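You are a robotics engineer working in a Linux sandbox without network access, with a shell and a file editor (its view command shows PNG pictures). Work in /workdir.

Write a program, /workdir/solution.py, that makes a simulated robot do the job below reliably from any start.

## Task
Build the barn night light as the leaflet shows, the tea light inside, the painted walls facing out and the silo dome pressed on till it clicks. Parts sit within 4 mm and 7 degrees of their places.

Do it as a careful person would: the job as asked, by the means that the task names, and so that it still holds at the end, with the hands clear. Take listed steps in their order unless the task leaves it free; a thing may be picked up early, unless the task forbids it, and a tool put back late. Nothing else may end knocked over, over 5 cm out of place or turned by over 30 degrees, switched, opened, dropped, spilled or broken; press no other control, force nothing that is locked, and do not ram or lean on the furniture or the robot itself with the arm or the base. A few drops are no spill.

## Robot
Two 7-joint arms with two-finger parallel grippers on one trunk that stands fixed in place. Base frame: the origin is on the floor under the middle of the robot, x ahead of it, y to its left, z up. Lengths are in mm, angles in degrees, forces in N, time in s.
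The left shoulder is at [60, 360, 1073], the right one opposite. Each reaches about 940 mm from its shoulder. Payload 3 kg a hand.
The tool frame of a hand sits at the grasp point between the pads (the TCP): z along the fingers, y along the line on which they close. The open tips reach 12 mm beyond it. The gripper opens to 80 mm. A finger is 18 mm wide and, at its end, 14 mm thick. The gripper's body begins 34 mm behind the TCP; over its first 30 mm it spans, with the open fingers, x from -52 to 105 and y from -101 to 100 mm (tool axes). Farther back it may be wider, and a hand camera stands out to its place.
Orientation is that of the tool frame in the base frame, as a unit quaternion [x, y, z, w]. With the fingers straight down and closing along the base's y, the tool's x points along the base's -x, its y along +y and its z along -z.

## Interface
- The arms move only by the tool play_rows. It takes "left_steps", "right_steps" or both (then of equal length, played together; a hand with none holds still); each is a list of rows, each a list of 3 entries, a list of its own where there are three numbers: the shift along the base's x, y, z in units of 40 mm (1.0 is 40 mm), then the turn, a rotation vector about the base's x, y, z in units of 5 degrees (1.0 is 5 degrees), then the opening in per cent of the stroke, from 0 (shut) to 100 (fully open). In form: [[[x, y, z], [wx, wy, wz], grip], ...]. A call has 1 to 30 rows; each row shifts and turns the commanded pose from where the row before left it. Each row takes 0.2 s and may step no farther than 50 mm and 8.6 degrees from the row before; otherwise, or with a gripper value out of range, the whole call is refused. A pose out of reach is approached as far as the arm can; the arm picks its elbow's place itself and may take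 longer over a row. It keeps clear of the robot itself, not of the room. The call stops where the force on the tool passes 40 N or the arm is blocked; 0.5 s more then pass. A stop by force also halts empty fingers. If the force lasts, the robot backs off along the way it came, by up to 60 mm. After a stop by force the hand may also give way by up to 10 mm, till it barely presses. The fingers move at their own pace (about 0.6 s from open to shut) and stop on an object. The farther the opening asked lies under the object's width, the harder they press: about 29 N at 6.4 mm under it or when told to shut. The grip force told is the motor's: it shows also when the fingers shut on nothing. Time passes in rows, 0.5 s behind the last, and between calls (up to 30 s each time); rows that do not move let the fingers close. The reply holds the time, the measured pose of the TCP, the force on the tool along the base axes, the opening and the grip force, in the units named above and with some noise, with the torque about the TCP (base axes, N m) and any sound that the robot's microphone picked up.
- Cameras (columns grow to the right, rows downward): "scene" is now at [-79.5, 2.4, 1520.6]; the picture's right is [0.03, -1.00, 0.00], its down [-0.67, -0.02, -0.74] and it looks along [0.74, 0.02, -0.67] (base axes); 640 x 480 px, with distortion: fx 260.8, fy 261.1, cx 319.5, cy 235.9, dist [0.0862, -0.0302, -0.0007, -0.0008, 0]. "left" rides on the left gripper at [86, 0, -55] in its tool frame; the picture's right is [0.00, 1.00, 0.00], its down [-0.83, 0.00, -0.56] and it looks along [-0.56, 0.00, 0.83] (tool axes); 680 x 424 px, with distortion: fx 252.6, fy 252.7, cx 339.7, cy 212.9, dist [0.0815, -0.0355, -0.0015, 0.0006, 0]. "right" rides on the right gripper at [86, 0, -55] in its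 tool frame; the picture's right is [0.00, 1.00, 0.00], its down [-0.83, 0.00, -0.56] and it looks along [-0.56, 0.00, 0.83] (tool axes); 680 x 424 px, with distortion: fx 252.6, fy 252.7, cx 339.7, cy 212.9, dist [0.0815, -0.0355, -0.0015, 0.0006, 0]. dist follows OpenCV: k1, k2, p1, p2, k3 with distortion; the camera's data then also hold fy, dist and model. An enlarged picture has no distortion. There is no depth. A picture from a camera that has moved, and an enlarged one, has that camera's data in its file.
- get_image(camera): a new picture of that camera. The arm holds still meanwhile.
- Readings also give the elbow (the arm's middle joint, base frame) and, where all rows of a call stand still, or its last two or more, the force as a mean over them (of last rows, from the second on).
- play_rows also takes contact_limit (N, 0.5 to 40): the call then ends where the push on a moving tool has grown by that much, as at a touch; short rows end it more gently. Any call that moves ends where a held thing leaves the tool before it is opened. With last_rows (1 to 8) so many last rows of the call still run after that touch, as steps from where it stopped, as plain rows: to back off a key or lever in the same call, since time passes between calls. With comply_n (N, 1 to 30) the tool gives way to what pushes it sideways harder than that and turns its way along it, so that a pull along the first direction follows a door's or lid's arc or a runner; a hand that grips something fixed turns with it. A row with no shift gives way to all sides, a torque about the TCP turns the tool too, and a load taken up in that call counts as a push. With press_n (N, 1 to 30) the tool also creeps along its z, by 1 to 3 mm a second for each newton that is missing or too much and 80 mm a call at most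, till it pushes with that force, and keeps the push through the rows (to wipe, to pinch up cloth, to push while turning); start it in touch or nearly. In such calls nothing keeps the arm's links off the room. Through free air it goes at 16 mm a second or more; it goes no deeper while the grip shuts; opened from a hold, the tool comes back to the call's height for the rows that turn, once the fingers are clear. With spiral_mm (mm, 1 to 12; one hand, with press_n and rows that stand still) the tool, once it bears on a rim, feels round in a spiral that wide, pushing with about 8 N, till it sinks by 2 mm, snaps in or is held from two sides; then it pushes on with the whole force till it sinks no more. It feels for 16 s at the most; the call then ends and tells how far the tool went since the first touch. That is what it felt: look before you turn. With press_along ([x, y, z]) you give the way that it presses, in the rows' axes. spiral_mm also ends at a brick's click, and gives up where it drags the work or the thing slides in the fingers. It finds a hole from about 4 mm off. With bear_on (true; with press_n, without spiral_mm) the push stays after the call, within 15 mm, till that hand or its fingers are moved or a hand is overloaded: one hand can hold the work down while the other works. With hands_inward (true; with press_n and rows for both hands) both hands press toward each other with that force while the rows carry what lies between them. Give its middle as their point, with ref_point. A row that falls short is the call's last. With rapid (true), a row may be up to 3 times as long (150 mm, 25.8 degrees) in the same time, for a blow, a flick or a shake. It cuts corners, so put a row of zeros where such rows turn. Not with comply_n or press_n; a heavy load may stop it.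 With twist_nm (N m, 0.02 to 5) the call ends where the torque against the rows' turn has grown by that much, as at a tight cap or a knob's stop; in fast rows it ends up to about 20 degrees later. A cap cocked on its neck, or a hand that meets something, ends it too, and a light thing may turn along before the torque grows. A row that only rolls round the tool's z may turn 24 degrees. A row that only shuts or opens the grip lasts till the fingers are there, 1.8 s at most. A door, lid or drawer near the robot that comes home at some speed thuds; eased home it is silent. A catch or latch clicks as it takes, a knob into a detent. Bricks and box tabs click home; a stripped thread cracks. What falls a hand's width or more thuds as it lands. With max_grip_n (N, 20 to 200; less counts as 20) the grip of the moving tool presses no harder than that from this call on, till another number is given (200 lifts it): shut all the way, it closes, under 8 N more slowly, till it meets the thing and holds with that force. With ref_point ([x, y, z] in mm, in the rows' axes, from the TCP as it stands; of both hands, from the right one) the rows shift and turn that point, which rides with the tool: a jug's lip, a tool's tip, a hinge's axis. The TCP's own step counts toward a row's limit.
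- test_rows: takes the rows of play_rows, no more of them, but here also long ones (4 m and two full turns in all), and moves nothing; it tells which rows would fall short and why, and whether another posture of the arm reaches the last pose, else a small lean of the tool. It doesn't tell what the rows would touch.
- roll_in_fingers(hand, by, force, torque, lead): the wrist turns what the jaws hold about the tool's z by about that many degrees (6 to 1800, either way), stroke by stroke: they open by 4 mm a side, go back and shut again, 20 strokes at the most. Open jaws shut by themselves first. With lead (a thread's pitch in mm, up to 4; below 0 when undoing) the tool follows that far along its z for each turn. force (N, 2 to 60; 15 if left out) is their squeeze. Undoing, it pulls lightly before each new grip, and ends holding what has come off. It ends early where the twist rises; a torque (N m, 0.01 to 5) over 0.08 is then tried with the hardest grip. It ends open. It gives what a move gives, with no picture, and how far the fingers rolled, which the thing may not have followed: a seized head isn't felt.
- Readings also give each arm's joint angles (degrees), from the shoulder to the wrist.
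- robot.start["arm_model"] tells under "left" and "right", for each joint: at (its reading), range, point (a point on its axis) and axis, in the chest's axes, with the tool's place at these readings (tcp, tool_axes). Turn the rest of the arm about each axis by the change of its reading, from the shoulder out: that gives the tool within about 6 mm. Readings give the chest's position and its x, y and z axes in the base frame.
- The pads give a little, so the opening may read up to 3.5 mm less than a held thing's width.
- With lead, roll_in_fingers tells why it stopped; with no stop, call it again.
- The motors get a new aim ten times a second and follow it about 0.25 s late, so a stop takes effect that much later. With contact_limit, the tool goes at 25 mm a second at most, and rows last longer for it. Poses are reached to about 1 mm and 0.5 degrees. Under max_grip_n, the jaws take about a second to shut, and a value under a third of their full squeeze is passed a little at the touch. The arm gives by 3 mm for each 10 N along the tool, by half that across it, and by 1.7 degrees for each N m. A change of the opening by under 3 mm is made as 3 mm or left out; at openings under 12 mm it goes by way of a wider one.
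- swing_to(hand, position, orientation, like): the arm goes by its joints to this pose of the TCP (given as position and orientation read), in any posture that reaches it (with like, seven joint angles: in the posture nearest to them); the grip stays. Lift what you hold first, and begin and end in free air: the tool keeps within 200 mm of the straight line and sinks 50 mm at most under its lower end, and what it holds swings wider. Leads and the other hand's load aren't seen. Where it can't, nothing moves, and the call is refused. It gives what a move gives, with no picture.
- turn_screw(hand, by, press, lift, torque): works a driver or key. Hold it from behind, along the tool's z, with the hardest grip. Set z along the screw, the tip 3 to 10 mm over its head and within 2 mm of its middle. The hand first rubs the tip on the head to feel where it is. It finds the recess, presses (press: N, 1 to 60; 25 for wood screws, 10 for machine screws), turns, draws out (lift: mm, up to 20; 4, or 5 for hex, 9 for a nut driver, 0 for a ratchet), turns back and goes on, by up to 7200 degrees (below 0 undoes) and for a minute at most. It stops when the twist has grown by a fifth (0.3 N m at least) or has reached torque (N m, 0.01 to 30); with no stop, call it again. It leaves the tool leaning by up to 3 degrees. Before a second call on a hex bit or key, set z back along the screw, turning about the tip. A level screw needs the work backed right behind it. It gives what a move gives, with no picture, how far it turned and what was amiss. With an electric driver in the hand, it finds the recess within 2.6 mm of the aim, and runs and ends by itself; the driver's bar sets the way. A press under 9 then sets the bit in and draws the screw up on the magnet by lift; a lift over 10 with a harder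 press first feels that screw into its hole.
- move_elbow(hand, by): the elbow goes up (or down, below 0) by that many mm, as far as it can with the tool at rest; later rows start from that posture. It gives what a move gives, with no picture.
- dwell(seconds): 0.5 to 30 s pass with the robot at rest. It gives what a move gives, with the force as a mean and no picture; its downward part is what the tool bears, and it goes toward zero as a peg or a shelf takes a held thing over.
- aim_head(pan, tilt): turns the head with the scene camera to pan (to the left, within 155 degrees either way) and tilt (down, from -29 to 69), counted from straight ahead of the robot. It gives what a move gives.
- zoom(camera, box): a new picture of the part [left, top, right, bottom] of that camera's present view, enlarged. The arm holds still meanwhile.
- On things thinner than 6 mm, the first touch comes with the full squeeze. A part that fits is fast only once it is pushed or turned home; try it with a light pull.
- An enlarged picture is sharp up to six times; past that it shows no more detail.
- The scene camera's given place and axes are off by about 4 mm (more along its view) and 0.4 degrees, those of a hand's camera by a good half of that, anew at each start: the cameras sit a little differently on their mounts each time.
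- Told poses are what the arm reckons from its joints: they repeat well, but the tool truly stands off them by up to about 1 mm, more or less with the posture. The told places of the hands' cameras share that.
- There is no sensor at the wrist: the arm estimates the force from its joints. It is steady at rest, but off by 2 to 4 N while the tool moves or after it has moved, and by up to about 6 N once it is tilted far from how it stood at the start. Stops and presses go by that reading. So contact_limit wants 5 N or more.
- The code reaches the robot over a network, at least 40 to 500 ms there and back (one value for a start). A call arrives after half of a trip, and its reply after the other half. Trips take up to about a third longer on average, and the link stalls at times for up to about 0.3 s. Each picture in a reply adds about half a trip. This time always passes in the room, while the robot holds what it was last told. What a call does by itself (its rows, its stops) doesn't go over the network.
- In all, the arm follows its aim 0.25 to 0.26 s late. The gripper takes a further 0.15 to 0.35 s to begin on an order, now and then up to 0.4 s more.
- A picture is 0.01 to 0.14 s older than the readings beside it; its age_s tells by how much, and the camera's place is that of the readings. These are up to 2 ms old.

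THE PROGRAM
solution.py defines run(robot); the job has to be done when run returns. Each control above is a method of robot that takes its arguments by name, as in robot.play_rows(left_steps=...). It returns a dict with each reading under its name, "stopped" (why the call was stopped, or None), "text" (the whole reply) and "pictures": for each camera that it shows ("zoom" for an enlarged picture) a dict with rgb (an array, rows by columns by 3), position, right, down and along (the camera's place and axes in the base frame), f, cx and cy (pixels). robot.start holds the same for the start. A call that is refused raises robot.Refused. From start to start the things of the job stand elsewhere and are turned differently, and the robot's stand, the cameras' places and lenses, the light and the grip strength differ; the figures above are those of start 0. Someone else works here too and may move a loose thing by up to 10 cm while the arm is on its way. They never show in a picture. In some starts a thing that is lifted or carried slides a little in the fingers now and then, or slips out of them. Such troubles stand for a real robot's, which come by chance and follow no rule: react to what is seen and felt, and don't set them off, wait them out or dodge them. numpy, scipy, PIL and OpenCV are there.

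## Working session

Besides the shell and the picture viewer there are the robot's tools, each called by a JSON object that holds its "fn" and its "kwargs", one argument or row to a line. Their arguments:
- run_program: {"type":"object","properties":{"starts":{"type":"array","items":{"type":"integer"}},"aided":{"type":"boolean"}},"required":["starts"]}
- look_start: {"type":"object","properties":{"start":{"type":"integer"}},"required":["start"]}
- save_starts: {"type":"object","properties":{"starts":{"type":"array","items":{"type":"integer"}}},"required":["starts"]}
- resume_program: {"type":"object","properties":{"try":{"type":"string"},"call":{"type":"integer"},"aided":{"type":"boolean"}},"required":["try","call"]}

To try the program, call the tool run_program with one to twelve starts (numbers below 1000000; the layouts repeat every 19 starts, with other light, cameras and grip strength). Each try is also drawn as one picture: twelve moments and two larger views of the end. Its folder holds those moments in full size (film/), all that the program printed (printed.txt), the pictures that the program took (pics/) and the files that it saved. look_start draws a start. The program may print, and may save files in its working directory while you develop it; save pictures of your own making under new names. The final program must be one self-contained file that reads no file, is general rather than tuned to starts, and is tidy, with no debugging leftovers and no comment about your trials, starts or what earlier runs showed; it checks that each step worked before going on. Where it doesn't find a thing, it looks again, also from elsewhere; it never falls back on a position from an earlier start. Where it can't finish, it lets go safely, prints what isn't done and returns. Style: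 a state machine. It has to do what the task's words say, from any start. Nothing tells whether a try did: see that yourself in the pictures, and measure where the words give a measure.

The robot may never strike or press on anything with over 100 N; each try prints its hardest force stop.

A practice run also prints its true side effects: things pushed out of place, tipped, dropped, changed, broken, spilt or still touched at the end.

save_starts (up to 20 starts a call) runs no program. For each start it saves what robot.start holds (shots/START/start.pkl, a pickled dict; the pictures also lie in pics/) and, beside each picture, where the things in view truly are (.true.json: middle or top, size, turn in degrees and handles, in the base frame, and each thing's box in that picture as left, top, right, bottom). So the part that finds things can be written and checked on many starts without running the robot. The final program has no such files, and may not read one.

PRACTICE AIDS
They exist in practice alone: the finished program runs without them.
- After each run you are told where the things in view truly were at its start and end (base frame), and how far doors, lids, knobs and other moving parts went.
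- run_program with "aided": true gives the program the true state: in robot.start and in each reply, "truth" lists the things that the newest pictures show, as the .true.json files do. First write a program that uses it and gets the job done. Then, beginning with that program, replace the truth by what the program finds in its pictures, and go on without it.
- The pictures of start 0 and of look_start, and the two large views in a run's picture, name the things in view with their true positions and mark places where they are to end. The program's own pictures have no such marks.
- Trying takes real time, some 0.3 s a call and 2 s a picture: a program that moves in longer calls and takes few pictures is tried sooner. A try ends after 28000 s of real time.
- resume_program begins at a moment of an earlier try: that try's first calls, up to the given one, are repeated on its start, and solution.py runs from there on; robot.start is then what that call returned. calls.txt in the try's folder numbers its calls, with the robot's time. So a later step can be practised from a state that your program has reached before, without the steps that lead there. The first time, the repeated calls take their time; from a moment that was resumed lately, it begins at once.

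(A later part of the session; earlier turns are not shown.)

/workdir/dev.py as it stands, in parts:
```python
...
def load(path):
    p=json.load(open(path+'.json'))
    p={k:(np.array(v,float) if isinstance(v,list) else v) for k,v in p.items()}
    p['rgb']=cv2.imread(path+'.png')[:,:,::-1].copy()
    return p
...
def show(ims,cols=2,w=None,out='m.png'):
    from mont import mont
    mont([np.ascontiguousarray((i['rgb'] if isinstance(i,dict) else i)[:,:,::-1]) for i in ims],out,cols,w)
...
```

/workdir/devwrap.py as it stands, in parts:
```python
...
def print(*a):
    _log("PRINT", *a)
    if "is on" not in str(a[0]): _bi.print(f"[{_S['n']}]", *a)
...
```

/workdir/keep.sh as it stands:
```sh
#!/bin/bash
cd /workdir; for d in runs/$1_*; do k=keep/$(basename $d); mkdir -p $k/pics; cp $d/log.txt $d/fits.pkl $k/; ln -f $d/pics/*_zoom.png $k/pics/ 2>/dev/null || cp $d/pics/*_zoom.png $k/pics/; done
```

{"fn": "run_program", "kwargs": {
  "starts": [2,7,10,11,1,5,8,12,13,14],
  "aided": true
}}

```text
start 2: the program ran to its end; ended at 1023 s after 514 calls; force stops 0; side effects: none; picture: runs/019_start2/film.png
truly, at the start (base frame, mm): barn base board middle [764.0, -34.0, 801.0], turned -89.0 degrees; barn gable middle [816.0, 376.0, 802.0], turned -96.0 degrees; barn gable middle [803.0, 248.0, 802.0], turned -96.0 degrees; barn side wall middle [746.0, 382.0, 780.0], turned -96.0 degrees; barn side wall middle [734.0, 255.0, 780.0], turned -96.0 degrees; plywood pine middle [680.0, 425.0, 791.0], turned -96.0 degrees; plywood pine middle [661.0, 226.0, 791.0], turned -96.0 degrees; plywood sunflower middle [673.0, 357.0, 782.0], turned -96.0 degrees; plywood sunflower middle [667.0, 294.0, 782.0], turned -96.0 degrees; picket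 fence middle [614.0, 413.0, 772.0], turned -96.0 degrees; picket fence middle [598.0, 250.0, 772.0], turned -96.0 degrees; battery tea light middle [607.0, -44.0, 757.0], turned -66.0 degrees; barn roof middle [891.0, -310.0, 777.0], turned -77.0 degrees; cupola middle [632.0, 152.0, 754.0], turned -120.0 degrees; heart finial middle [606.0, 332.0, 768.0], turned -96.0 degrees; silo ring middle [603.0, -171.0, 755.0], turned -66.0 degrees
truly, at the end (base frame, mm): barn base board middle [640.0, 41.0, 801.0], turned -93.0 degrees; barn gable middle [708.0, 72.0, 806.0], turned 86.0 degrees; barn gable middle [620.0, 78.0, 806.0], turned -93.0 degrees; barn side wall middle [667.0, 119.0, 784.0], turned 176.0 degrees; barn side wall middle [662.0, 31.0, 784.0], turned -3.0 degrees; plywood pine middle [705.0, 166.0, 795.0], turned -94.0 degrees; plywood pine middle [690.0, -96.0, 795.0], turned -93.0 degrees; plywood sunflower middle [636.0, 167.0, 786.0], turned -94.0 degrees; plywood sunflower middle [619.0, -86.0, 786.0], turned -93.0 degrees; picket fence middle [570.0, -30.0, 776.0], turned -93.0 degrees; picket fence middle [581.0, 160.0, 776.0], turned -94.0 degrees; battery tea light middle [665.0, 75.0, 775.0], turned -69.0 degrees; barn roof middle [665.0, 75.0, 848.0], turned -93.0 degrees; cupola middle [665.0, 75.0, 890.0], turned -94.0 degrees; heart finial middle [665.0, 74.0, 914.0], turned -94.0 degrees; silo ring middle [668.0, -38.0, 777.0], turned -22.0 degrees
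[514] All parts are on.

start 7: the program ran to its end; ended at 1177 s after 506 calls; force stops 0; side effects: none; picture: runs/019_start7/film.png
truly, at the start (base frame, mm): barn base board middle [811.0, -53.0, 801.0], turned -99.0 degrees; barn gable middle [848.0, 334.0, 802.0], turned -99.0 degrees; barn gable middle [828.0, 208.0, 802.0], turned -99.0 degrees; barn side wall middle [779.0, 345.0, 780.0], turned -99.0 degrees; barn side wall middle [758.0, 219.0, 780.0], turned -99.0 degrees; plywood pine middle [716.0, 392.0, 791.0], turned -99.0 degrees; plywood pine middle [684.0, 195.0, 791.0], turned -99.0 degrees; plywood sunflower middle [705.0, 325.0, 782.0], turned -99.0 degrees; plywood sunflower middle [694.0, 262.0, 782.0], turned -99.0 degrees; picket fence middle [649.0, 385.0, 772.0], turned -99.0 degrees; picket fence middle [622.0, 223.0, 772.0], turned -99.0 degrees; battery tea light middle [655.0, -92.0, 757.0], turned -64.0 degrees; barn roof middle [822.0, -310.0, 777.0], turned -101.0 degrees; cupola middle [687.0, 123.0, 754.0], turned -95.0 degrees; heart finial middle [635.0, 304.0, 768.0], turned -99.0 degrees; silo ring middle [627.0, -263.0, 755.0], turned -111.0 degrees
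truly, at the end (base frame, mm): barn base board middle [636.0, 20.0, 801.0], turned -100.0 degrees; barn gable middle [707.0, 43.0, 806.0], turned 80.0 degrees; barn gable middle [621.0, 58.0, 806.0], turned -100.0 degrees; barn side wall middle [671.0, 94.0, 784.0], turned 170.0 degrees; barn side wall middle [657.0, 7.0, 784.0], turned -10.0 degrees; plywood pine middle [715.0, 136.0, 795.0], turned -100.0 degrees; plywood pine middle [671.0, -122.0, 795.0], turned -100.0 degrees; plywood sunflower middle [646.0, 145.0, 786.0], turned -100.0 degrees; plywood sunflower middle [601.0, -104.0, 786.0], turned -100.0 degrees; picket fence middle [559.0, -43.0, 776.0], turned -100.0 degrees; picket fence middle [591.0, 144.0, 776.0], turned -100.0 degrees; battery tea light middle [664.0, 50.0, 775.0], turned -105.0 degrees; barn roof middle [664.0, 50.0, 848.0], turned -100.0 degrees; cupola middle [664.0, 51.0, 890.0], turned -100.0 degrees; heart finial middle [665.0, 51.0, 914.0], turned -100.0 degrees; silo ring middle [655.0, -63.0, 837.0], turned -91.0 degrees
[506] All parts are on.

start 10: the program ran to its end; ended at 539 s after 261 calls; force stops 0; side effects: none; picture: runs/019_start10/film.png
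truly, at the start (base frame, mm): barn base board middle [811.0, -72.0, 801.0], turned -114.0 degrees; barn gable middle [856.0, 317.0, 802.0], turned -97.0 degrees; barn gable middle [840.0, 190.0, 802.0], turned -97.0 degrees; barn side wall middle [787.0, 325.0, 780.0], turned -97.0 degrees; barn side wall middle [771.0, 198.0, 780.0], turned -97.0 degrees; plywood pine middle [722.0, 370.0, 791.0], turned -97.0 degrees; plywood pine middle [697.0, 171.0, 791.0], turned -97.0 degrees; plywood sunflower middle [713.0, 302.0, 782.0], turned -97.0 degrees; plywood sunflower middle [705.0, 239.0, 782.0], turned -97.0 degrees; picket fence middle [655.0, 360.0, 772.0], turned -97.0 degrees; picket fence middle [635.0, 197.0, 772.0], turned -97.0 degrees; battery tea light middle [593.0, -116.0, 757.0], turned -98.0 degrees; barn roof middle [817.0, -379.0, 777.0], turned -95.0 degrees; cupola middle [610.0, -59.0, 754.0], turned -117.0 degrees; heart finial middle [645.0, 279.0, 768.0], turned -97.0 degrees; silo ring middle [593.0, -236.0, 755.0], turned -86.0 degrees
truly, at the end (base frame, mm): barn base board middle [666.0, -23.0, 801.0], turned -122.0 degrees; barn gable middle [741.0, -28.0, 806.0], turned 58.0 degrees; barn gable middle [666.0, 18.0, 806.0], turned -122.0 degrees; barn side wall middle [736.0, 337.0, 762.0], turned -101.0 degrees; barn side wall middle [753.0, 222.0, 780.0], turned -97.0 degrees; plywood pine middle [704.0, 393.0, 791.0], turned -98.0 degrees; plywood pine middle [679.0, 195.0, 791.0], turned -97.0 degrees; plywood sunflower middle [695.0, 326.0, 782.0], turned -97.0 degrees; plywood sunflower middle [687.0, 262.0, 782.0], turned -97.0 degrees; picket fence middle [637.0, 383.0, 772.0], turned -97.0 degrees; picket fence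 middle [617.0, 220.0, 772.0], turned -97.0 degrees; battery tea light middle [704.0, -5.0, 775.0], turned 170.0 degrees; barn roof middle [817.0, -379.0, 777.0], turned -95.0 degrees; cupola middle [568.0, -468.0, 754.0], turned -90.0 degrees; heart finial middle [627.0, 302.0, 768.0], turned -97.0 degrees; silo ring middle [593.0, -236.0, 755.0], turned -86.0 degrees
[70] Trouble: the cupola faces another way
[191] Trouble: stopped in row 5 (left hand): the held thing left the tool; the commanded pose is now the measured one
[204] Trouble: the fingers missed the left wall
[217] Trouble: the fingers missed the left wall
[231] Trouble: the fingers missed the left wall
[244] Trouble: the fingers missed the left wall
[257] Trouble: the fingers missed the left wall
[261] Not done: left wall, right wall, roof, cupola, heart, lower white ring, red ring, upper white ring, dome, left sunflower, right sunflower, right pine, left pine, left fence, right fence

start 11: the program ran to its end; ended at 1069 s after 507 calls; force stops 0; side effects: none; picture: runs/019_start11/film.png
truly, at the start (base frame, mm): barn base board middle [783.0, 52.0, 801.0], turned -78.0 degrees; barn gable middle [818.0, 432.0, 802.0], turned -101.0 degrees; barn gable middle [794.0, 307.0, 802.0], turned -101.0 degrees; barn side wall middle [750.0, 446.0, 780.0], turned -101.0 degrees; barn side wall middle [725.0, 320.0, 780.0], turned -101.0 degrees; plywood pine middle [688.0, 495.0, 791.0], turned -101.0 degrees; plywood pine middle [649.0, 298.0, 791.0], turned -101.0 degrees; plywood sunflower middle [675.0, 428.0, 782.0], turned -101.0 degrees; plywood sunflower middle [663.0, 365.0, 782.0], turned -101.0 degrees; picket fence middle [621.0, 489.0, 772.0], turned -101.0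 degrees; picket fence middle [589.0, 329.0, 772.0], turned -101.0 degrees; battery tea light middle [611.0, 11.0, 757.0], turned -97.0 degrees; barn roof middle [926.0, -205.0, 777.0], turned -100.0 degrees; cupola middle [592.0, 86.0, 754.0], turned -90.0 degrees; heart finial middle [605.0, 409.0, 768.0], turned -101.0 degrees; silo ring middle [593.0, -165.0, 755.0], turned -122.0 degrees
truly, at the end (base frame, mm): barn base board middle [676.0, 95.0, 801.0], turned -93.0 degrees; barn gable middle [743.0, 127.0, 806.0], turned 87.0 degrees; barn gable middle [655.0, 131.0, 806.0], turned -93.0 degrees; barn side wall middle [701.0, 173.0, 784.0], turned 177.0 degrees; barn side wall middle [697.0, 85.0, 784.0], turned -3.0 degrees; plywood pine middle [740.0, 220.0, 795.0], turned -93.0 degrees; plywood pine middle [727.0, -42.0, 795.0], turned -93.0 degrees; plywood sunflower middle [670.0, 221.0, 786.0], turned -93.0 degrees; plywood sunflower middle [655.0, -32.0, 786.0], turned -93.0 degrees; picket fence middle [606.0, 23.0, 776.0], turned -93.0 degrees; picket fence middle [616.0, 213.0, 776.0], turned -93.0 degrees; battery tea light middle [700.0, 128.0, 775.0], turned -100.0 degrees; barn roof middle [700.0, 129.0, 848.0], turned -93.0 degrees; cupola middle [699.0, 129.0, 890.0], turned -93.0 degrees; heart finial middle [699.0, 128.0, 914.0], turned -93.0 degrees; silo ring middle [704.0, 15.0, 837.0], turned -109.0 degrees
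[507] All parts are on.

start 1: the program ran to its end; ended at 999 s after 504 calls; force stops 0; side effects: none; picture: runs/019_start1/film.png
truly, at the start (base frame, mm): barn base board middle [776.0, -32.0, 801.0], turned -104.0 degrees; barn gable middle [838.0, 434.0, 802.0], turned -72.0 degrees; barn gable middle [879.0, 312.0, 802.0], turned -72.0 degrees; barn side wall middle [772.0, 412.0, 780.0], turned -72.0 degrees; barn side wall middle [812.0, 290.0, 780.0], turned -72.0 degrees; plywood pine middle [694.0, 424.0, 791.0], turned -72.0 degrees; plywood pine middle [757.0, 234.0, 791.0], turned -72.0 degrees; plywood sunflower middle [715.0, 359.0, 782.0], turned -72.0 degrees; plywood sunflower middle [736.0, 298.0, 782.0], turned -72.0 degrees; picket fence middle [638.0, 386.0, 772.0], turned -72.0 degrees; picket fence middle [690.0, 230.0, 772.0], turned -72.0 degrees; battery tea light middle [592.0, -27.0, 757.0], turned -120.0 degrees; barn roof middle [863.0, -307.0, 777.0], turned -82.0 degrees; cupola middle [620.0, 73.0, 754.0], turned -114.0 degrees; heart finial middle [664.0, 308.0, 768.0], turned -72.0 degrees; silo ring middle [617.0, -265.0, 755.0], turned -97.0 degrees
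truly, at the end (base frame, mm): barn base board middle [636.0, 26.0, 801.0], turned -96.0 degrees; barn gable middle [705.0, 54.0, 806.0], turned 84.0 degrees; barn gable middle [617.0, 64.0, 806.0], turned -96.0 degrees; barn side wall middle [666.0, 103.0, 784.0], turned 174.0 degrees; barn side wall middle [656.0, 15.0, 784.0], turned -6.0 degrees; plywood pine middle [707.0, 147.0, 795.0], turned -96.0 degrees; plywood pine middle [679.0, -113.0, 795.0], turned -96.0 degrees; plywood sunflower middle [637.0, 152.0, 786.0], turned -96.0 degrees; plywood sunflower middle [608.0, -100.0, 786.0], turned -96.0 degrees; picket fence middle [562.0, -41.0, 776.0], turned -96.0 degrees; picket fence middle [582.0, 148.0, 776.0], turned -96.0 degrees; battery tea light middle [662.0, 58.0, 775.0], turned 159.0 degrees; barn roof middle [662.0, 59.0, 848.0], turned -96.0 degrees; cupola middle [661.0, 59.0, 890.0], turned -96.0 degrees; heart finial middle [661.0, 59.0, 914.0], turned -96.0 degrees; silo ring middle [659.0, -55.0, 837.0], turned -69.0 degrees
[504] All parts are on.

start 5: the program ran to its end; ended at 1149 s after 501 calls; force stops 0; side effects: none; picture: runs/019_start5/film.png
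truly, at the start (base frame, mm): barn base board middle [844.0, 82.0, 801.0], turned -106.0 degrees; barn gable middle [809.0, 471.0, 802.0], turned -88.0 degrees; barn gable middle [813.0, 343.0, 802.0], turned -88.0 degrees; barn side wall middle [739.0, 469.0, 780.0], turned -88.0 degrees; barn side wall middle [743.0, 341.0, 780.0], turned -88.0 degrees; plywood pine middle [668.0, 503.0, 791.0], turned -88.0 degrees; plywood pine middle [674.0, 303.0, 791.0], turned -88.0 degrees; plywood sunflower middle [670.0, 435.0, 782.0], turned -88.0 degrees; plywood sunflower middle [672.0, 371.0, 782.0], turned -88.0 degrees; picket fence middle [603.0, 483.0, 772.0], turned -88.0 degrees; picket fence middle [609.0, 319.0, 772.0], turned -88.0 degrees; battery tea light middle [621.0, -29.0, 757.0], turned -118.0 degrees; barn roof middle [896.0, -212.0, 777.0], turned -95.0 degrees; cupola middle [634.0, 151.0, 754.0], turned -102.0 degrees; heart finial middle [606.0, 401.0, 768.0], turned -88.0 degrees; silo ring middle [624.0, -146.0, 755.0], turned -108.0 degrees
truly, at the end (base frame, mm): barn base board middle [717.0, 101.0, 801.0], turned -111.0 degrees; barn gable middle [791.0, 109.0, 806.0], turned 69.0 degrees; barn gable middle [709.0, 141.0, 806.0], turned -111.0 degrees; barn side wall middle [766.0, 166.0, 784.0], turned 158.0 degrees; barn side wall middle [734.0, 84.0, 784.0], turned -21.0 degrees; plywood pine middle [817.0, 198.0, 795.0], turned -112.0 degrees; plywood pine middle [722.0, -46.0, 795.0], turned -111.0 degrees; plywood sunflower middle [752.0, 221.0, 786.0], turned -111.0 degrees; plywood sunflower middle [657.0, -13.0, 786.0], turned -111.0 degrees; picket fence middle [628.0, 55.0, 776.0], turned -112.0 degrees; picket fence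 middle [698.0, 232.0, 776.0], turned -112.0 degrees; battery tea light middle [751.0, 125.0, 775.0], turned -49.0 degrees; barn roof middle [750.0, 125.0, 848.0], turned -111.0 degrees; cupola middle [750.0, 126.0, 890.0], turned -112.0 degrees; heart finial middle [750.0, 126.0, 914.0], turned -112.0 degrees; silo ring middle [718.0, 16.0, 777.0], turned -130.0 degrees
[501] All parts are on.

start 8: the program ran to its end; ended at 1212 s after 528 calls; force stops 0; side effects: none; picture: runs/019_start8/film.png
truly, at the start (base frame, mm): barn base board middle [775.0, 13.0, 801.0], turned -90.0 degrees; barn gable middle [904.0, 429.0, 802.0], turned -98.0 degrees; barn gable middle [887.0, 302.0, 802.0], turned -98.0 degrees; barn side wall middle [835.0, 438.0, 780.0], turned -98.0 degrees; barn side wall middle [818.0, 311.0, 780.0], turned -98.0 degrees; plywood pine middle [770.0, 483.0, 791.0], turned -98.0 degrees; plywood pine middle [744.0, 285.0, 791.0], turned -98.0 degrees; plywood sunflower middle [761.0, 415.0, 782.0], turned -98.0 degrees; plywood sunflower middle [753.0, 352.0, 782.0], turned -98.0 degrees; picket fence middle [703.0, 473.0, 772.0], turned -98.0 degrees; picket fence middle [682.0, 311.0, 772.0], turned -98.0 degrees; battery tea light middle [597.0, 17.0, 757.0], turned -110.0 degrees; barn roof middle [894.0, -254.0, 777.0], turned -65.0 degrees; cupola middle [641.0, 139.0, 754.0], turned -100.0 degrees; heart finial middle [693.0, 392.0, 768.0], turned -98.0 degrees; silo ring middle [615.0, -130.0, 755.0], turned -79.0 degrees
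truly, at the end (base frame, mm): barn base board middle [688.0, 81.0, 801.0], turned -103.0 degrees; barn gable middle [760.0, 99.0, 806.0], turned 77.0 degrees; barn gable middle [674.0, 119.0, 806.0], turned -103.0 degrees; barn side wall middle [727.0, 152.0, 784.0], turned 166.0 degrees; barn side wall middle [707.0, 67.0, 784.0], turned -13.0 degrees; plywood pine middle [773.0, 192.0, 795.0], turned -103.0 degrees; plywood pine middle [714.0, -63.0, 795.0], turned -103.0 degrees; plywood sunflower middle [705.0, 205.0, 786.0], turned -103.0 degrees; plywood sunflower middle [645.0, -41.0, 786.0], turned -103.0 degrees; picket fence middle [606.0, 23.0, 776.0], turned -103.0 degrees; picket fence middle [650.0, 208.0, 776.0], turned -103.0 degrees; battery tea light middle [717.0, 109.0, 775.0], turned -34.0 degrees; barn roof middle [718.0, 109.0, 848.0], turned -103.0 degrees; cupola middle [718.0, 109.0, 890.0], turned -103.0 degrees; heart finial middle [718.0, 109.0, 914.0], turned -103.0 degrees; silo ring middle [701.0, -3.0, 837.0], turned -105.0 degrees
[528] All parts are on.

start 12: the program ran to its end; ended at 1245 s after 521 calls; force stops 0; side effects: none; picture: runs/019_start12/film.png
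truly, at the start (base frame, mm): barn base board middle [788.0, 106.0, 801.0], turned -79.0 degrees; barn gable middle [884.0, 525.0, 802.0], turned -87.0 degrees; barn gable middle [891.0, 397.0, 802.0], turned -87.0 degrees; barn side wall middle [814.0, 521.0, 780.0], turned -87.0 degrees; barn side wall middle [821.0, 393.0, 780.0], turned -87.0 degrees; plywood pine middle [742.0, 553.0, 791.0], turned -87.0 degrees; plywood pine middle [753.0, 353.0, 791.0], turned -87.0 degrees; plywood sunflower middle [746.0, 485.0, 782.0], turned -87.0 degrees; plywood sunflower middle [749.0, 421.0, 782.0], turned -87.0 degrees; picket fence middle [678.0, 532.0, 772.0], turned -87.0 degrees; picket fence middle [687.0, 368.0, 772.0], turned -87.0 degrees; battery tea light middle [625.0, 65.0, 757.0], turned -119.0 degrees; barn roof middle [886.0, -157.0, 777.0], turned -44.0 degrees; cupola middle [628.0, 138.0, 754.0], turned -85.0 degrees; heart finial middle [682.0, 450.0, 768.0], turned -87.0 degrees; silo ring middle [652.0, -20.0, 755.0], turned -64.0 degrees
truly, at the end (base frame, mm): barn base board middle [691.0, 128.0, 801.0], turned -90.0 degrees; barn gable middle [757.0, 163.0, 806.0], turned 90.0 degrees; barn gable middle [669.0, 162.0, 806.0], turned -90.0 degrees; barn side wall middle [713.0, 206.0, 784.0], turned 180.0 degrees; barn side wall middle [713.0, 119.0, 784.0], turned 0.0 degrees; plywood pine middle [749.0, 256.0, 795.0], turned -90.0 degrees; plywood pine middle [749.0, -7.0, 795.0], turned -90.0 degrees; plywood sunflower middle [679.0, 253.0, 786.0], turned -90.0 degrees; plywood sunflower middle [677.0, 0.0, 786.0], turned -90.0 degrees; picket fence middle [625.0, 53.0, 776.0], turned -90.0 degrees; picket fence middle [625.0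, 243.0, 776.0], turned -90.0 degrees; battery tea light middle [714.0, 162.0, 775.0], turned -120.0 degrees; barn roof middle [713.0, 163.0, 848.0], turned -90.0 degrees; cupola middle [713.0, 162.0, 890.0], turned -91.0 degrees; heart finial middle [713.0, 162.0, 914.0], turned -91.0 degrees; silo ring middle [723.0, 49.0, 777.0], turned -33.0 degrees
[521] All parts are on.

start 13: the program ran to its end; ended at 1021 s after 513 calls; force stops 0; side effects: none; picture: runs/019_start13/film.png
truly, at the start (base frame, mm): barn base board middle [766.0, 22.0, 801.0], turned -83.0 degrees; barn gable middle [810.0, 443.0, 802.0], turned -84.0 degrees; barn gable middle [823.0, 316.0, 802.0], turned -84.0 degrees; barn side wall middle [740.0, 436.0, 780.0], turned -84.0 degrees; barn side wall middle [754.0, 309.0, 780.0], turned -84.0 degrees; plywood pine middle [667.0, 464.0, 791.0], turned -84.0 degrees; plywood pine middle [688.0, 265.0, 791.0], turned -84.0 degrees; plywood sunflower middle [674.0, 397.0, 782.0], turned -84.0 degrees; plywood sunflower middle [681.0, 333.0, 782.0], turned -84.0 degrees; picket fence middle [604.0, 440.0, 772.0], turned -84.0 degrees; picket fence middle [621.0, 276.0, 772.0], turned -84.0 degrees; battery tea light middle [616.0, -67.0, 757.0], turned -101.0 degrees; barn roof middle [838.0, -240.0, 777.0], turned -107.0 degrees; cupola middle [589.0, 122.0, 754.0], turned -116.0 degrees; heart finial middle [613.0, 358.0, 768.0], turned -84.0 degrees; silo ring middle [581.0, -178.0, 755.0], turned -64.0 degrees
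truly, at the end (base frame, mm): barn base board middle [657.0, 60.0, 801.0], turned -92.0 degrees; barn gable middle [725.0, 93.0, 806.0], turned 88.0 degrees; barn gable middle [636.0, 96.0, 806.0], turned -92.0 degrees; barn side wall middle [682.0, 138.0, 784.0], turned 177.0 degrees; barn side wall middle [679.0, 50.0, 784.0], turned -2.0 degrees; plywood pine middle [720.0, 186.0, 795.0], turned -92.0 degrees; plywood pine middle [710.0, -76.0, 795.0], turned -93.0 degrees; plywood sunflower middle [650.0, 185.0, 786.0], turned -92.0 degrees; plywood sunflower middle [639.0, -67.0, 786.0], turned -92.0 degrees; picket fence middle [588.0, -13.0, 776.0], turned -92.0 degrees; picket fence middle [596.0, 177.0, 776.0], turned -92.0 degrees; battery tea light middle [681.0, 93.0, 775.0], turned -88.0 degrees; barn roof middle [681.0, 94.0, 848.0], turned -92.0 degrees; cupola middle [681.0, 94.0, 890.0], turned -92.0 degrees; heart finial middle [681.0, 94.0, 914.0], turned -92.0 degrees; silo ring middle [686.0, -20.0, 777.0], turned -66.0 degrees
[148] Trouble: stopped in row 7 (left hand): the held thing left the tool; the commanded pose is now the measured one
[307] Trouble: stopped in row 9 (right hand): the held thing left the tool; the commanded pose is now the measured one
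[513] All parts are on.

start 14: the program ran to its end; ended at 254 s after 135 calls; force stops 0; side effects: none; picture: runs/019_start14/film.png
truly, at the start (base frame, mm): barn base board middle [814.0, 88.0, 801.0], turned -78.0 degrees; barn gable middle [882.0, 492.0, 802.0], turned -82.0 degrees; barn gable middle [900.0, 365.0, 802.0], turned -82.0 degrees; barn side wall middle [813.0, 482.0, 780.0], turned -82.0 degrees; barn side wall middle [830.0, 355.0, 780.0], turned -82.0 degrees; plywood pine middle [739.0, 508.0, 791.0], turned -82.0 degrees; plywood pine middle [766.0, 310.0, 791.0], turned -82.0 degrees; plywood sunflower middle [748.0, 441.0, 782.0], turned -82.0 degrees; plywood sunflower middle [757.0, 377.0, 782.0], turned -82.0 degrees; picket fence middle [677.0, 482.0, 772.0], turned -82.0 degrees; picket fence middle [699.0, 319.0, 772.0], turned -82.0 degrees; battery tea light middle [629.0, 28.0, 757.0], turned -72.0 degrees; barn roof middle [882.0, -186.0, 777.0], turned -90.0 degrees; cupola middle [611.0, 105.0, 754.0], turned -90.0 degrees; heart finial middle [688.0, 400.0, 768.0], turned -82.0 degrees; silo ring middle [668.0, -111.0, 755.0], turned -99.0 degrees
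truly, at the end (base frame, mm): barn base board middle [814.0, 88.0, 801.0], turned -78.0 degrees; barn gable middle [821.0, 514.0, 802.0], turned -82.0 degrees; barn gable middle [899.0, 397.0, 755.0], turned -81.0 degrees; barn side wall middle [751.0, 505.0, 780.0], turned -82.0 degrees; barn side wall middle [769.0, 379.0, 780.0], turned -82.0 degrees; plywood pine middle [677.0, 531.0, 791.0], turned -83.0 degrees; plywood pine middle [704.0, 333.0, 791.0], turned -82.0 degrees; plywood sunflower middle [686.0, 464.0, 782.0], turned -82.0 degrees; plywood sunflower middle [695.0, 400.0, 782.0], turned -82.0 degrees; picket fence middle [615.0, 504.0, 772.0], turned -82.0 degrees; picket fence middle [637.0, 342.0, 772.0], turned -82.0 degrees; battery tea light middle [828.0, 127.0, 775.0], turned 15.0 degrees; barn roof middle [882.0, -186.0, 777.0], turned -90.0 degrees; cupola middle [611.0, 105.0, 754.0], turned -90.0 degrees; heart finial middle [626.0, 423.0, 768.0], turned -82.0 degrees; silo ring middle [668.0, -111.0, 755.0], turned -99.0 degrees
[71] Trouble: stopped in row 6 (left hand): the held thing left the tool; the commanded pose is now the measured one
[83] Trouble: the fingers missed the front gable
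[95] Trouble: the fingers missed the front gable
[107] Trouble: the fingers missed the front gable
[119] Trouble: the fingers missed the front gable
[131] Trouble: the fingers missed the front gable
[135] Not done: front gable, back gable, left wall, right wall, roof, cupola, heart, lower white ring, red ring, upper white ring, dome, left sunflower, right sunflower, right pine, left pine, left fence, right fence
```

```bash
cd /workdir && ./keep.sh 019 >/dev/null 2>&1; for s in 10 14 13; do echo "--- $s"; grep -h -B2 -A6 "left the tool;" runs/019_start$s/log.txt | grep -v "PRINT\|==" | sed -E 's/ q \[[^]]*\]//; s/ +/ /g; s/: the held thing left.*/ LEFT/' | cut -c1-170 | head -20; done; echo; grep -h -B1 "SLIP\|SAG" runs/019_start{2,7,11,1,5,8,12}/log.txt | sed -E 's/ q \[[^]]*\]//; s/ +/ /g' | cut -c1-170; grep -c "SLIP" runs/019*/log.txt; grep "SAG" runs/019*/log.txt
```

```text
--- 10
[190 408] move_ l 0 -> [767.5, 348.5, 952.5] F [-1.3, 1.5, -1.4] o 7.3 left hand out of reach, approached as far as the arm can: row 1
[191 409] odd {'heard': 'thud'}
[191 409] play_ l 20 [ -41.8 -316.8 0. ] -> [759.1, 287.0, 952.0] F [0.6, 1.4, -0.6] o 0.0 heard: thud | stopped in row 5 (left hand) LEFT
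[191 409] SLIP left wall tool-frame [ 59.97 -26.95 142.18] at [753.0, 222.0, 780.0] tilt 0 yaw -97.0
[192 411] play_ l 2 [0 0 0] -> [759.2, 287.2, 952.0] F [0.6, 1.2, -0.7] o 18.1 
[193 413] play_ l 9 [ 0.1 0.2 60. ] -> [759.0, 287.4, 1011.8] F [-1.8, 1.3, -1.2] o 18.1 
[194 417] play_ l 16 [-329.2 232.8 38. ] -> [429.7, 519.8, 1049.4] F [-0.7, 1.4, -0.7] o 18.1 
[195 419] swing l 0 -> [430.3, 519.9, 1050.1] F [-1.4, 1.9, -0.6] o 18.1 
--- 14
[70 134] play_ l 6 [-0.2 -0.2 14.1] -> [837.7, 388.6, 854.7] F [1.5, 0.8, -2.2] o 7.9 
[71 136] play_ l 7 [ 0. 0. 127.8] -> [837.4, 389.3, 964.2] F [1.7, 2.4, 0.4] o 0.0 stopped in row 6 (left hand) LEFT
[71 136] SLIP front gable tool-frame [125.64 0.87 123.03] at [821.0, 514.0, 802.0] tilt 0 yaw -82.0
[72 137] play_ l 2 [0 0 0] -> [837.5, 389.2, 964.2] F [0.8, 1.8, 0.2] o 18.0 
[73 140] play_ l 9 [ 0.1 -0.1 60. ] -> [837.7, 388.9, 1024.4] F [0.6, 1.4, -1.1] o 18.0 
[74 143] play_ l 17 [-407.6 130.9 25.8] -> [429.4, 519.8, 1050.0] F [2.8, 1.7, -0.1] o 18.0 
[75 144] swing l 0 -> [429.6, 520.1, 1050.0] F [1.9, 1.8, -0.4] o 18.0 
--- 13
[148 293] odd {'heard': 'thud'}
[148 293] play_ l 7 [ -0.1 -0.4 127.2] -> [733.1, 447.3, 951.4] F [0.1, -1.0, 1.0] o 0.0 heard: thud | stopped in row 7 (left hand) LEFT
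[148 293] SLIP left wall tool-frame [ -0.07 -0.18 140.73] at [733.0, 447.0, 781.0] tilt 2 yaw -85.0
[149 294] play_ l 2 [0 0 0] -> [733.2, 447.1, 951.4] F [0.1, -0.7, 1.8] o 17.9 
[150 297] play_ l 9 [ 0.1 -0.1 60. ] -> [732.7, 446.5, 1011.0] F [0.3, -0.2, 0.2] o 17.9 
[151 301] play_ l 17 [-303.1 73. 38.7] -> [429.4, 520.3, 1049.9] F [-1.0, 1.4, 1.5] o 17.9 
[152 302] swing l 0 -> [429.9, 520.1, 1050.2] F [1.6, -0.3, -0.6] o 17.9 
--
[307 609] odd {'heard': 'thud'}
[307 609] play_ r 10 [ -0.4 -0.1 207.8] -> [592.3, -310.2, 969.5] F [-0.4, 1.8, -1.2] o 6.2 heard: thud | stopped in row 9 (right hand) LEFT
[308 611] play_ r 2 [0 0 0] -> [592.2, -310.1, 969.5] F [-0.7, 1.6, -1.3] o 55.7 
[309 613] play_ r 9 [-0.1 0.1 60. ] -> [591.9, -309.8, 1030.0] F [-0.3, 0.9, -0.9] o 55.7 
[310 616] play_ r 12 [-162.1 -210. 20.4] -> [429.8, -520.6, 1050.2] F [-0.7, 1.3, 0.8] o 55.7 
[311 617] swing r 0 -> [430.2, -520.2, 1050.1] F [-0.9, 0.3, 0.1] o 55.7 

[95 185] play_ r 6 [ 0. 0.4 14.2] -> [632.4, 151.7, 779.0] F [0.8, 1.5, -3.7] o 34.1 
[95 185] SLIP cupola tool-frame [-2.52 0.52 7.44] at [633.0, 152.0, 760.0] tilt 0 yaw -119.0
--
[102 200] play_ r 27 [ -0.1 0.1 -14. ] 9.0 -> [592.9, -372.0, 773.6] F [-0.8, 2.1, 1.3] o 33.5 stopped in row 14 (right hand): the force on the tool changed by as much as
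[102 200] SAG 8.4
--
[272 549] play_ l 25 [ 0.3 -0.3 -16.6] 9.0 -> [665.1, 74.5, 931.3] F [1.0, -0.1, -0.8] o 7.3 
[272 549] SAG 2.3
--
[400 792] play_ l 6 [-0.2 0.1 14.1] -> [665.3, 380.7, 817.9] F [-0.8, 0.8, -1.7] o 8.1 
[400 792] SLIP left sunflower tool-frame [ 1.51 -0.41 6.54] at [665.0, 381.0, 790.0] tilt 0 yaw -97.0
--
[407 810] play_ l 30 [ -0.2 0. -19.4] 9.0 -> [635.9, 166.7, 813.8] F [1.1, 0.3, 1.7] o 8.1 stopped in row 30 (left hand): the force on the tool changed by as much as was 
[407 810] SAG 6.0
--
[37 87] play_ r 10 [183.4 68.3 0. ] -> [839.4, -23.4, 910.2] F [-0.1, 1.2, 0.6] o 34.1 
[37 87] SLIP tea light tool-frame [ 2.17 1.35 -0.81] at [838.0, -23.0, 908.0] tilt 1 yaw -103.0
--
[419 975] play_ l 23 [ -0.2 -0.1 -16.4] 9.0 -> [600.4, -105.9, 807.3] F [-3.4, 0.3, 3.3] o 8.1 
[419 975] SAG 1.6
--
[477 943] play_ l 4 [ 0. 0. -1.7] 9.0 -> [582.5, 146.9, 793.5] F [-1.0, -1.8, 0.5] o 7.8 
[477 943] SAG 6.3
--
[78 180] play_ l 24 [ 0. 0.3 -16.3] 9.0 -> [753.9, 47.9, 845.4] F [-0.2, 0.5, 0.4] o 8.1 
[78 180] SAG 1.8
runs/019_start1/log.txt:0
runs/019_start10/log.txt:1
runs/019_start11/log.txt:0
runs/019_start12/log.txt:0
runs/019_start13/log.txt:2
runs/019_start14/log.txt:1
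runs/019_start2/log.txt:2
runs/019_start5/log.txt:0
runs/019_start7/log.txt:1
runs/019_start8/log.txt:0
runs/019_start1/log.txt:[477 943]   SAG 6.3
runs/019_start13/log.txt:[219 442]   SAG 4.9
runs/019_start2/log.txt:[102 200]   SAG 8.4
runs/019_start2/log.txt:[272 549]   SAG 2.3
runs/019_start2/log.txt:[407 810]   SAG 6.0
runs/019_start7/log.txt:[419 975]   SAG 1.6
runs/019_start8/log.txt:[78 180]   SAG 1.8
```

```bash
cd /workdir && cat > pic.py <<'E'
# pic.py RUN_START:call ... -> m.png with the zoom picture at or after that call
import sys,glob,cv2,numpy as np
from dev import show
ims=[]
for a in sys.argv[1:]:
    n,c=a.split(':');d=(glob.glob('/workdir/keep/%03d_start%s'%(int(n.split('_')[0]),n.split('_')[1]))+glob.glob('/workdir/runs/%03d_start%s'%(int(n.split('_')[0]),n.split('_')[1])))[0]
    zs=[int(l[1:].split()[0]) for l in open(d+'/log.txt') if '] zoom ' in l];i=min(i for i,z in enumerate(zs) if z>=int(c))
    im=cv2.imread(sorted(glob.glob(d+'/pics/*_zoom.png'),key=lambda f:int(f.split('/')[-1].split('_')[0]))[i])[:,:,::-1]
    s=min(680/im.shape[1],424/im.shape[0]);im=cv2.resize(im,None,fx=s,fy=s);o=np.zeros((424,680,3),np.uint8);o[:im.shape[0],:im.shape[1]]=im[:424,:680];ims.append(o);print(zs[i])
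show(ims,2)
E
python pic.py 19_10:191 19_10:199 19_14:71 19_14:78
```

```text
197
200
77
79
```

View /workdir/m.png

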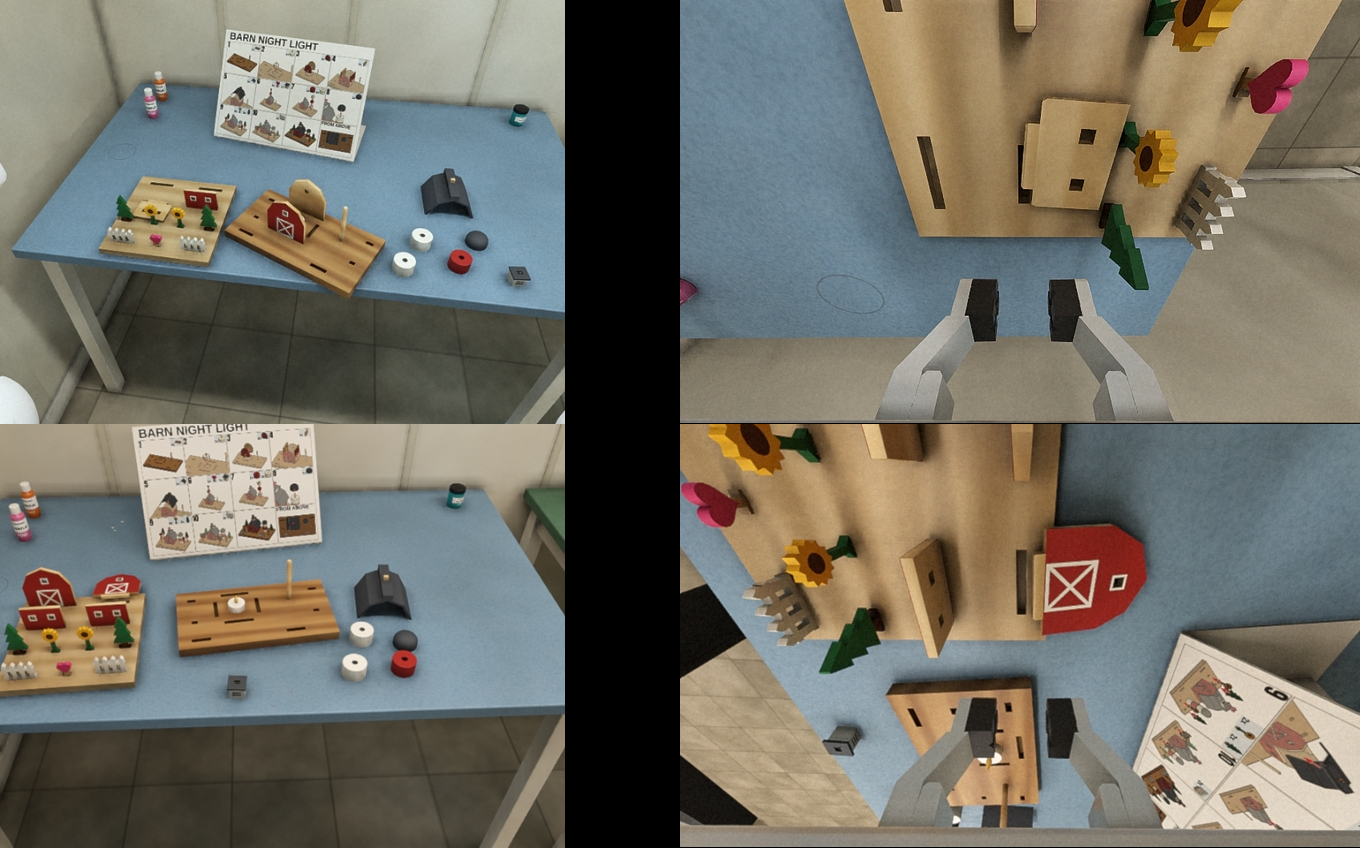

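```bash
cd /workdir && cat keep.sh && ls keep | tail -11 | tr '\n' ' ' && du -sh keep runs && df -h . | tail -1 && python -c "
import json;print(json.load(open('shots/0/pics/000_scene.true.json'))['things'][1])
import pickle;s=pickle.load(open('shots/0/start.pkl','rb'));print(s['arm_model']['left']['range'])"
grep -h "fit#" runs/019_start1/log.txt | awk '{n=substr($1,2)+0; if(n>=470&&n<=482)print}' | sed -E 's/ +/ /g' | cut -c1-170; grep -h "fit#" runs/019_start13/log.txt | awk '{n=substr($1,2)+0; if(n>=214&&n<=219)print}' | sed -E 's/ +/ /g' | cut -c1-170
```

```text
#!/bin/bash
cd /workdir; for d in runs/$1_*; do k=keep/$(basename $d); mkdir -p $k/pics; cp $d/log.txt $d/fits.pkl $k/; ln -f $d/pics/*_zoom.png $k/pics/ 2>/dev/null || cp $d/pics/*_zoom.png $k/pics/; done
018_start9 019_start1 019_start10 019_start11 019_start12 019_start13 019_start14 019_start2 019_start5 019_start7 019_start8 629M	keep
372M	runs
/dev/vda        252G  3.1G   79G   4% /
{'name': 'barn gable', 'centre': [842.0, 392.0, 802.0], 'size': [96.0, 8.0, 107.0], 'yaw': -98.0, 'tilt': 0, 'foot_top_z': [749.0, 856.0], 'box': [226, 205, 249, 225]}
[[-164.0, 164.0], [-99.0, 99.0], [-164.0, 164.0], [6.0, 174.0], [-164.0, 164.0], [-33.0, 179.0], [-209.0, 119.0]]
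[473 932] fit#300 board 0.78/217/0.72 [-0.03 0.19 0.01 0. 0. 0.06] @ [636.04 26.38 762.01] -96.1 true-err [0.04 0.38 0.01] -0.1 tilt 0
[473 932] fit#301 left fence 0.71/69/0.12 [-0.04 0.51 0.1 0.01 0.09 -0.04] @ [583.44 147.1 803.46] -96.0 true-err [ 0.48 -0.95 0.45] -0.0 tilt 0
[475 935] fit#302 board 0.73/240/0.69 [ 0.2 -0.15 0.3 0. 0. -0.01] @ [636.25 26.23 762.3 ] -96.1 true-err [0.25 0.23 0.3 ] -0.1 tilt 0
[475 935] fit#303 left fence 0.71/69/0.23 [0. 0.06 0.14 0.01 0.1 0. ] @ [582.44 147.74 776.1 ] -96.0 true-err [ 0.47 -0.33 0.1 ] -0.0 tilt 0
[475 935] fit#304 left fence 0.71/63/0.56 [-0.18 0.04 -0.32 0.01 0.06 -0.01] @ [582.43 147.91 769.57] -96.0 true-err [ 0.46 -0.16 -6.43] -0.0 tilt 0
[475 935] fit#305 left fence 0.63/63/0.34 [ 0.09 0.05 1.87 0.01 0.01 -0.01] @ [582.4 147.61 768.76] -96.0 true-err [ 0.44 -0.44 -7.24] -0.0 tilt 0
[482 950] fit#306 board 0.73/295/0.59 [-0.13 -0.15 0.6 0. 0. 0.04] @ [636.12 26.08 762.6 ] -96.1 true-err [0.12 0.08 0.6 ] -0.1 tilt 0
[482 950] fit#307 left fence 0.94/181/0.71 [ 0.03 -0.31 0.73 -0.41 -0.41 -0.01] @ [582.31 147.4 763.32] -96.1 true-err [ 0.42 -0.51 1.32] -0.1 tilt 0
[215 429] fit#152 board 0.76/350/0.72 [ 0.25 0.34 -0.07 0. 0. 0. ] @ [656.9 59.66 761.93] -92.1 true-err [-0.1 -0.34 -0.07] -0.1 tilt 0
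[215 429] fit#153 roof 0.52/376/0.46 [-1.2 0.3 -3.75 0.05 -0.47 0.03] @ [679.88 93.91 848.44] -91.9 true-err [-0.58 -0.13 1.43] 0.1 tilt 0
[215 429] fit#154 roof 0.88/373/0.84 [-0.55 0.29 -1.91 -0.05 0. -0.06] @ [679.99 93.79 847.12] -92.0 true-err [-0.16 -0.2 0.12] -0.0 tilt 0
[215 429] fit#155 roof 0.88/373/0.85 [-0.5 0.3 1.03 -0.05 -0.01 -0.06] @ [680.06 93.79 847.06] -92.0 true-err [-0.11 -0.2 0.06] -0.0 tilt 0
[215 429] fit#156 roof 0.90/373/0.87 [-0.44 0.31 3.94 -0.05 -0.02 -0.06] @ [680.13 93.79 846.97] -92.0 true-err [-0.04 -0.19 -0.03] -0.0 tilt 0
[217 432] fit#157 board 0.80/301/0.73 [ 0.22 -0.24 -0.12 0. 0. 0.04] @ [657.12 59.42 761.88] -92.1 true-err [ 0.12 -0.58 -0.12] -0.1 tilt 0
[217 432] fit#158 roof 0.82/375/0.75 [-0.17 -0. 0.17 -0. 0.07 -0.02] @ [680.38 93.47 824.84] -92.0 true-err [-0.75 -0.51 0.84] -0.0 tilt 0
[217 432] fit#159 roof 0.81/374/0.71 [-0.26 -0.02 -4.79 0.01 0.09 -0.02] @ [680.27 93.47 824.94] -92.0 true-err [-0.84 -0.52 0.94] -0.0 tilt 0
[217 432] fit#160 roof 0.82/375/0.73 [-0.23 -0.01 -1.83 0. 0.09 -0.02] @ [680.31 93.47 824.9 ] -92.0 true-err [-0.81 -0.51 0.9 ] -0.0 tilt 0
[217 432] fit#161 roof 0.82/375/0.76 [-0.13 -0.01 4.06 0. 0.06 -0.02] @ [680.43 93.47 824.79] -92.0 true-err [-0.7 -0.51 0.79] -0.0 tilt 0
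```

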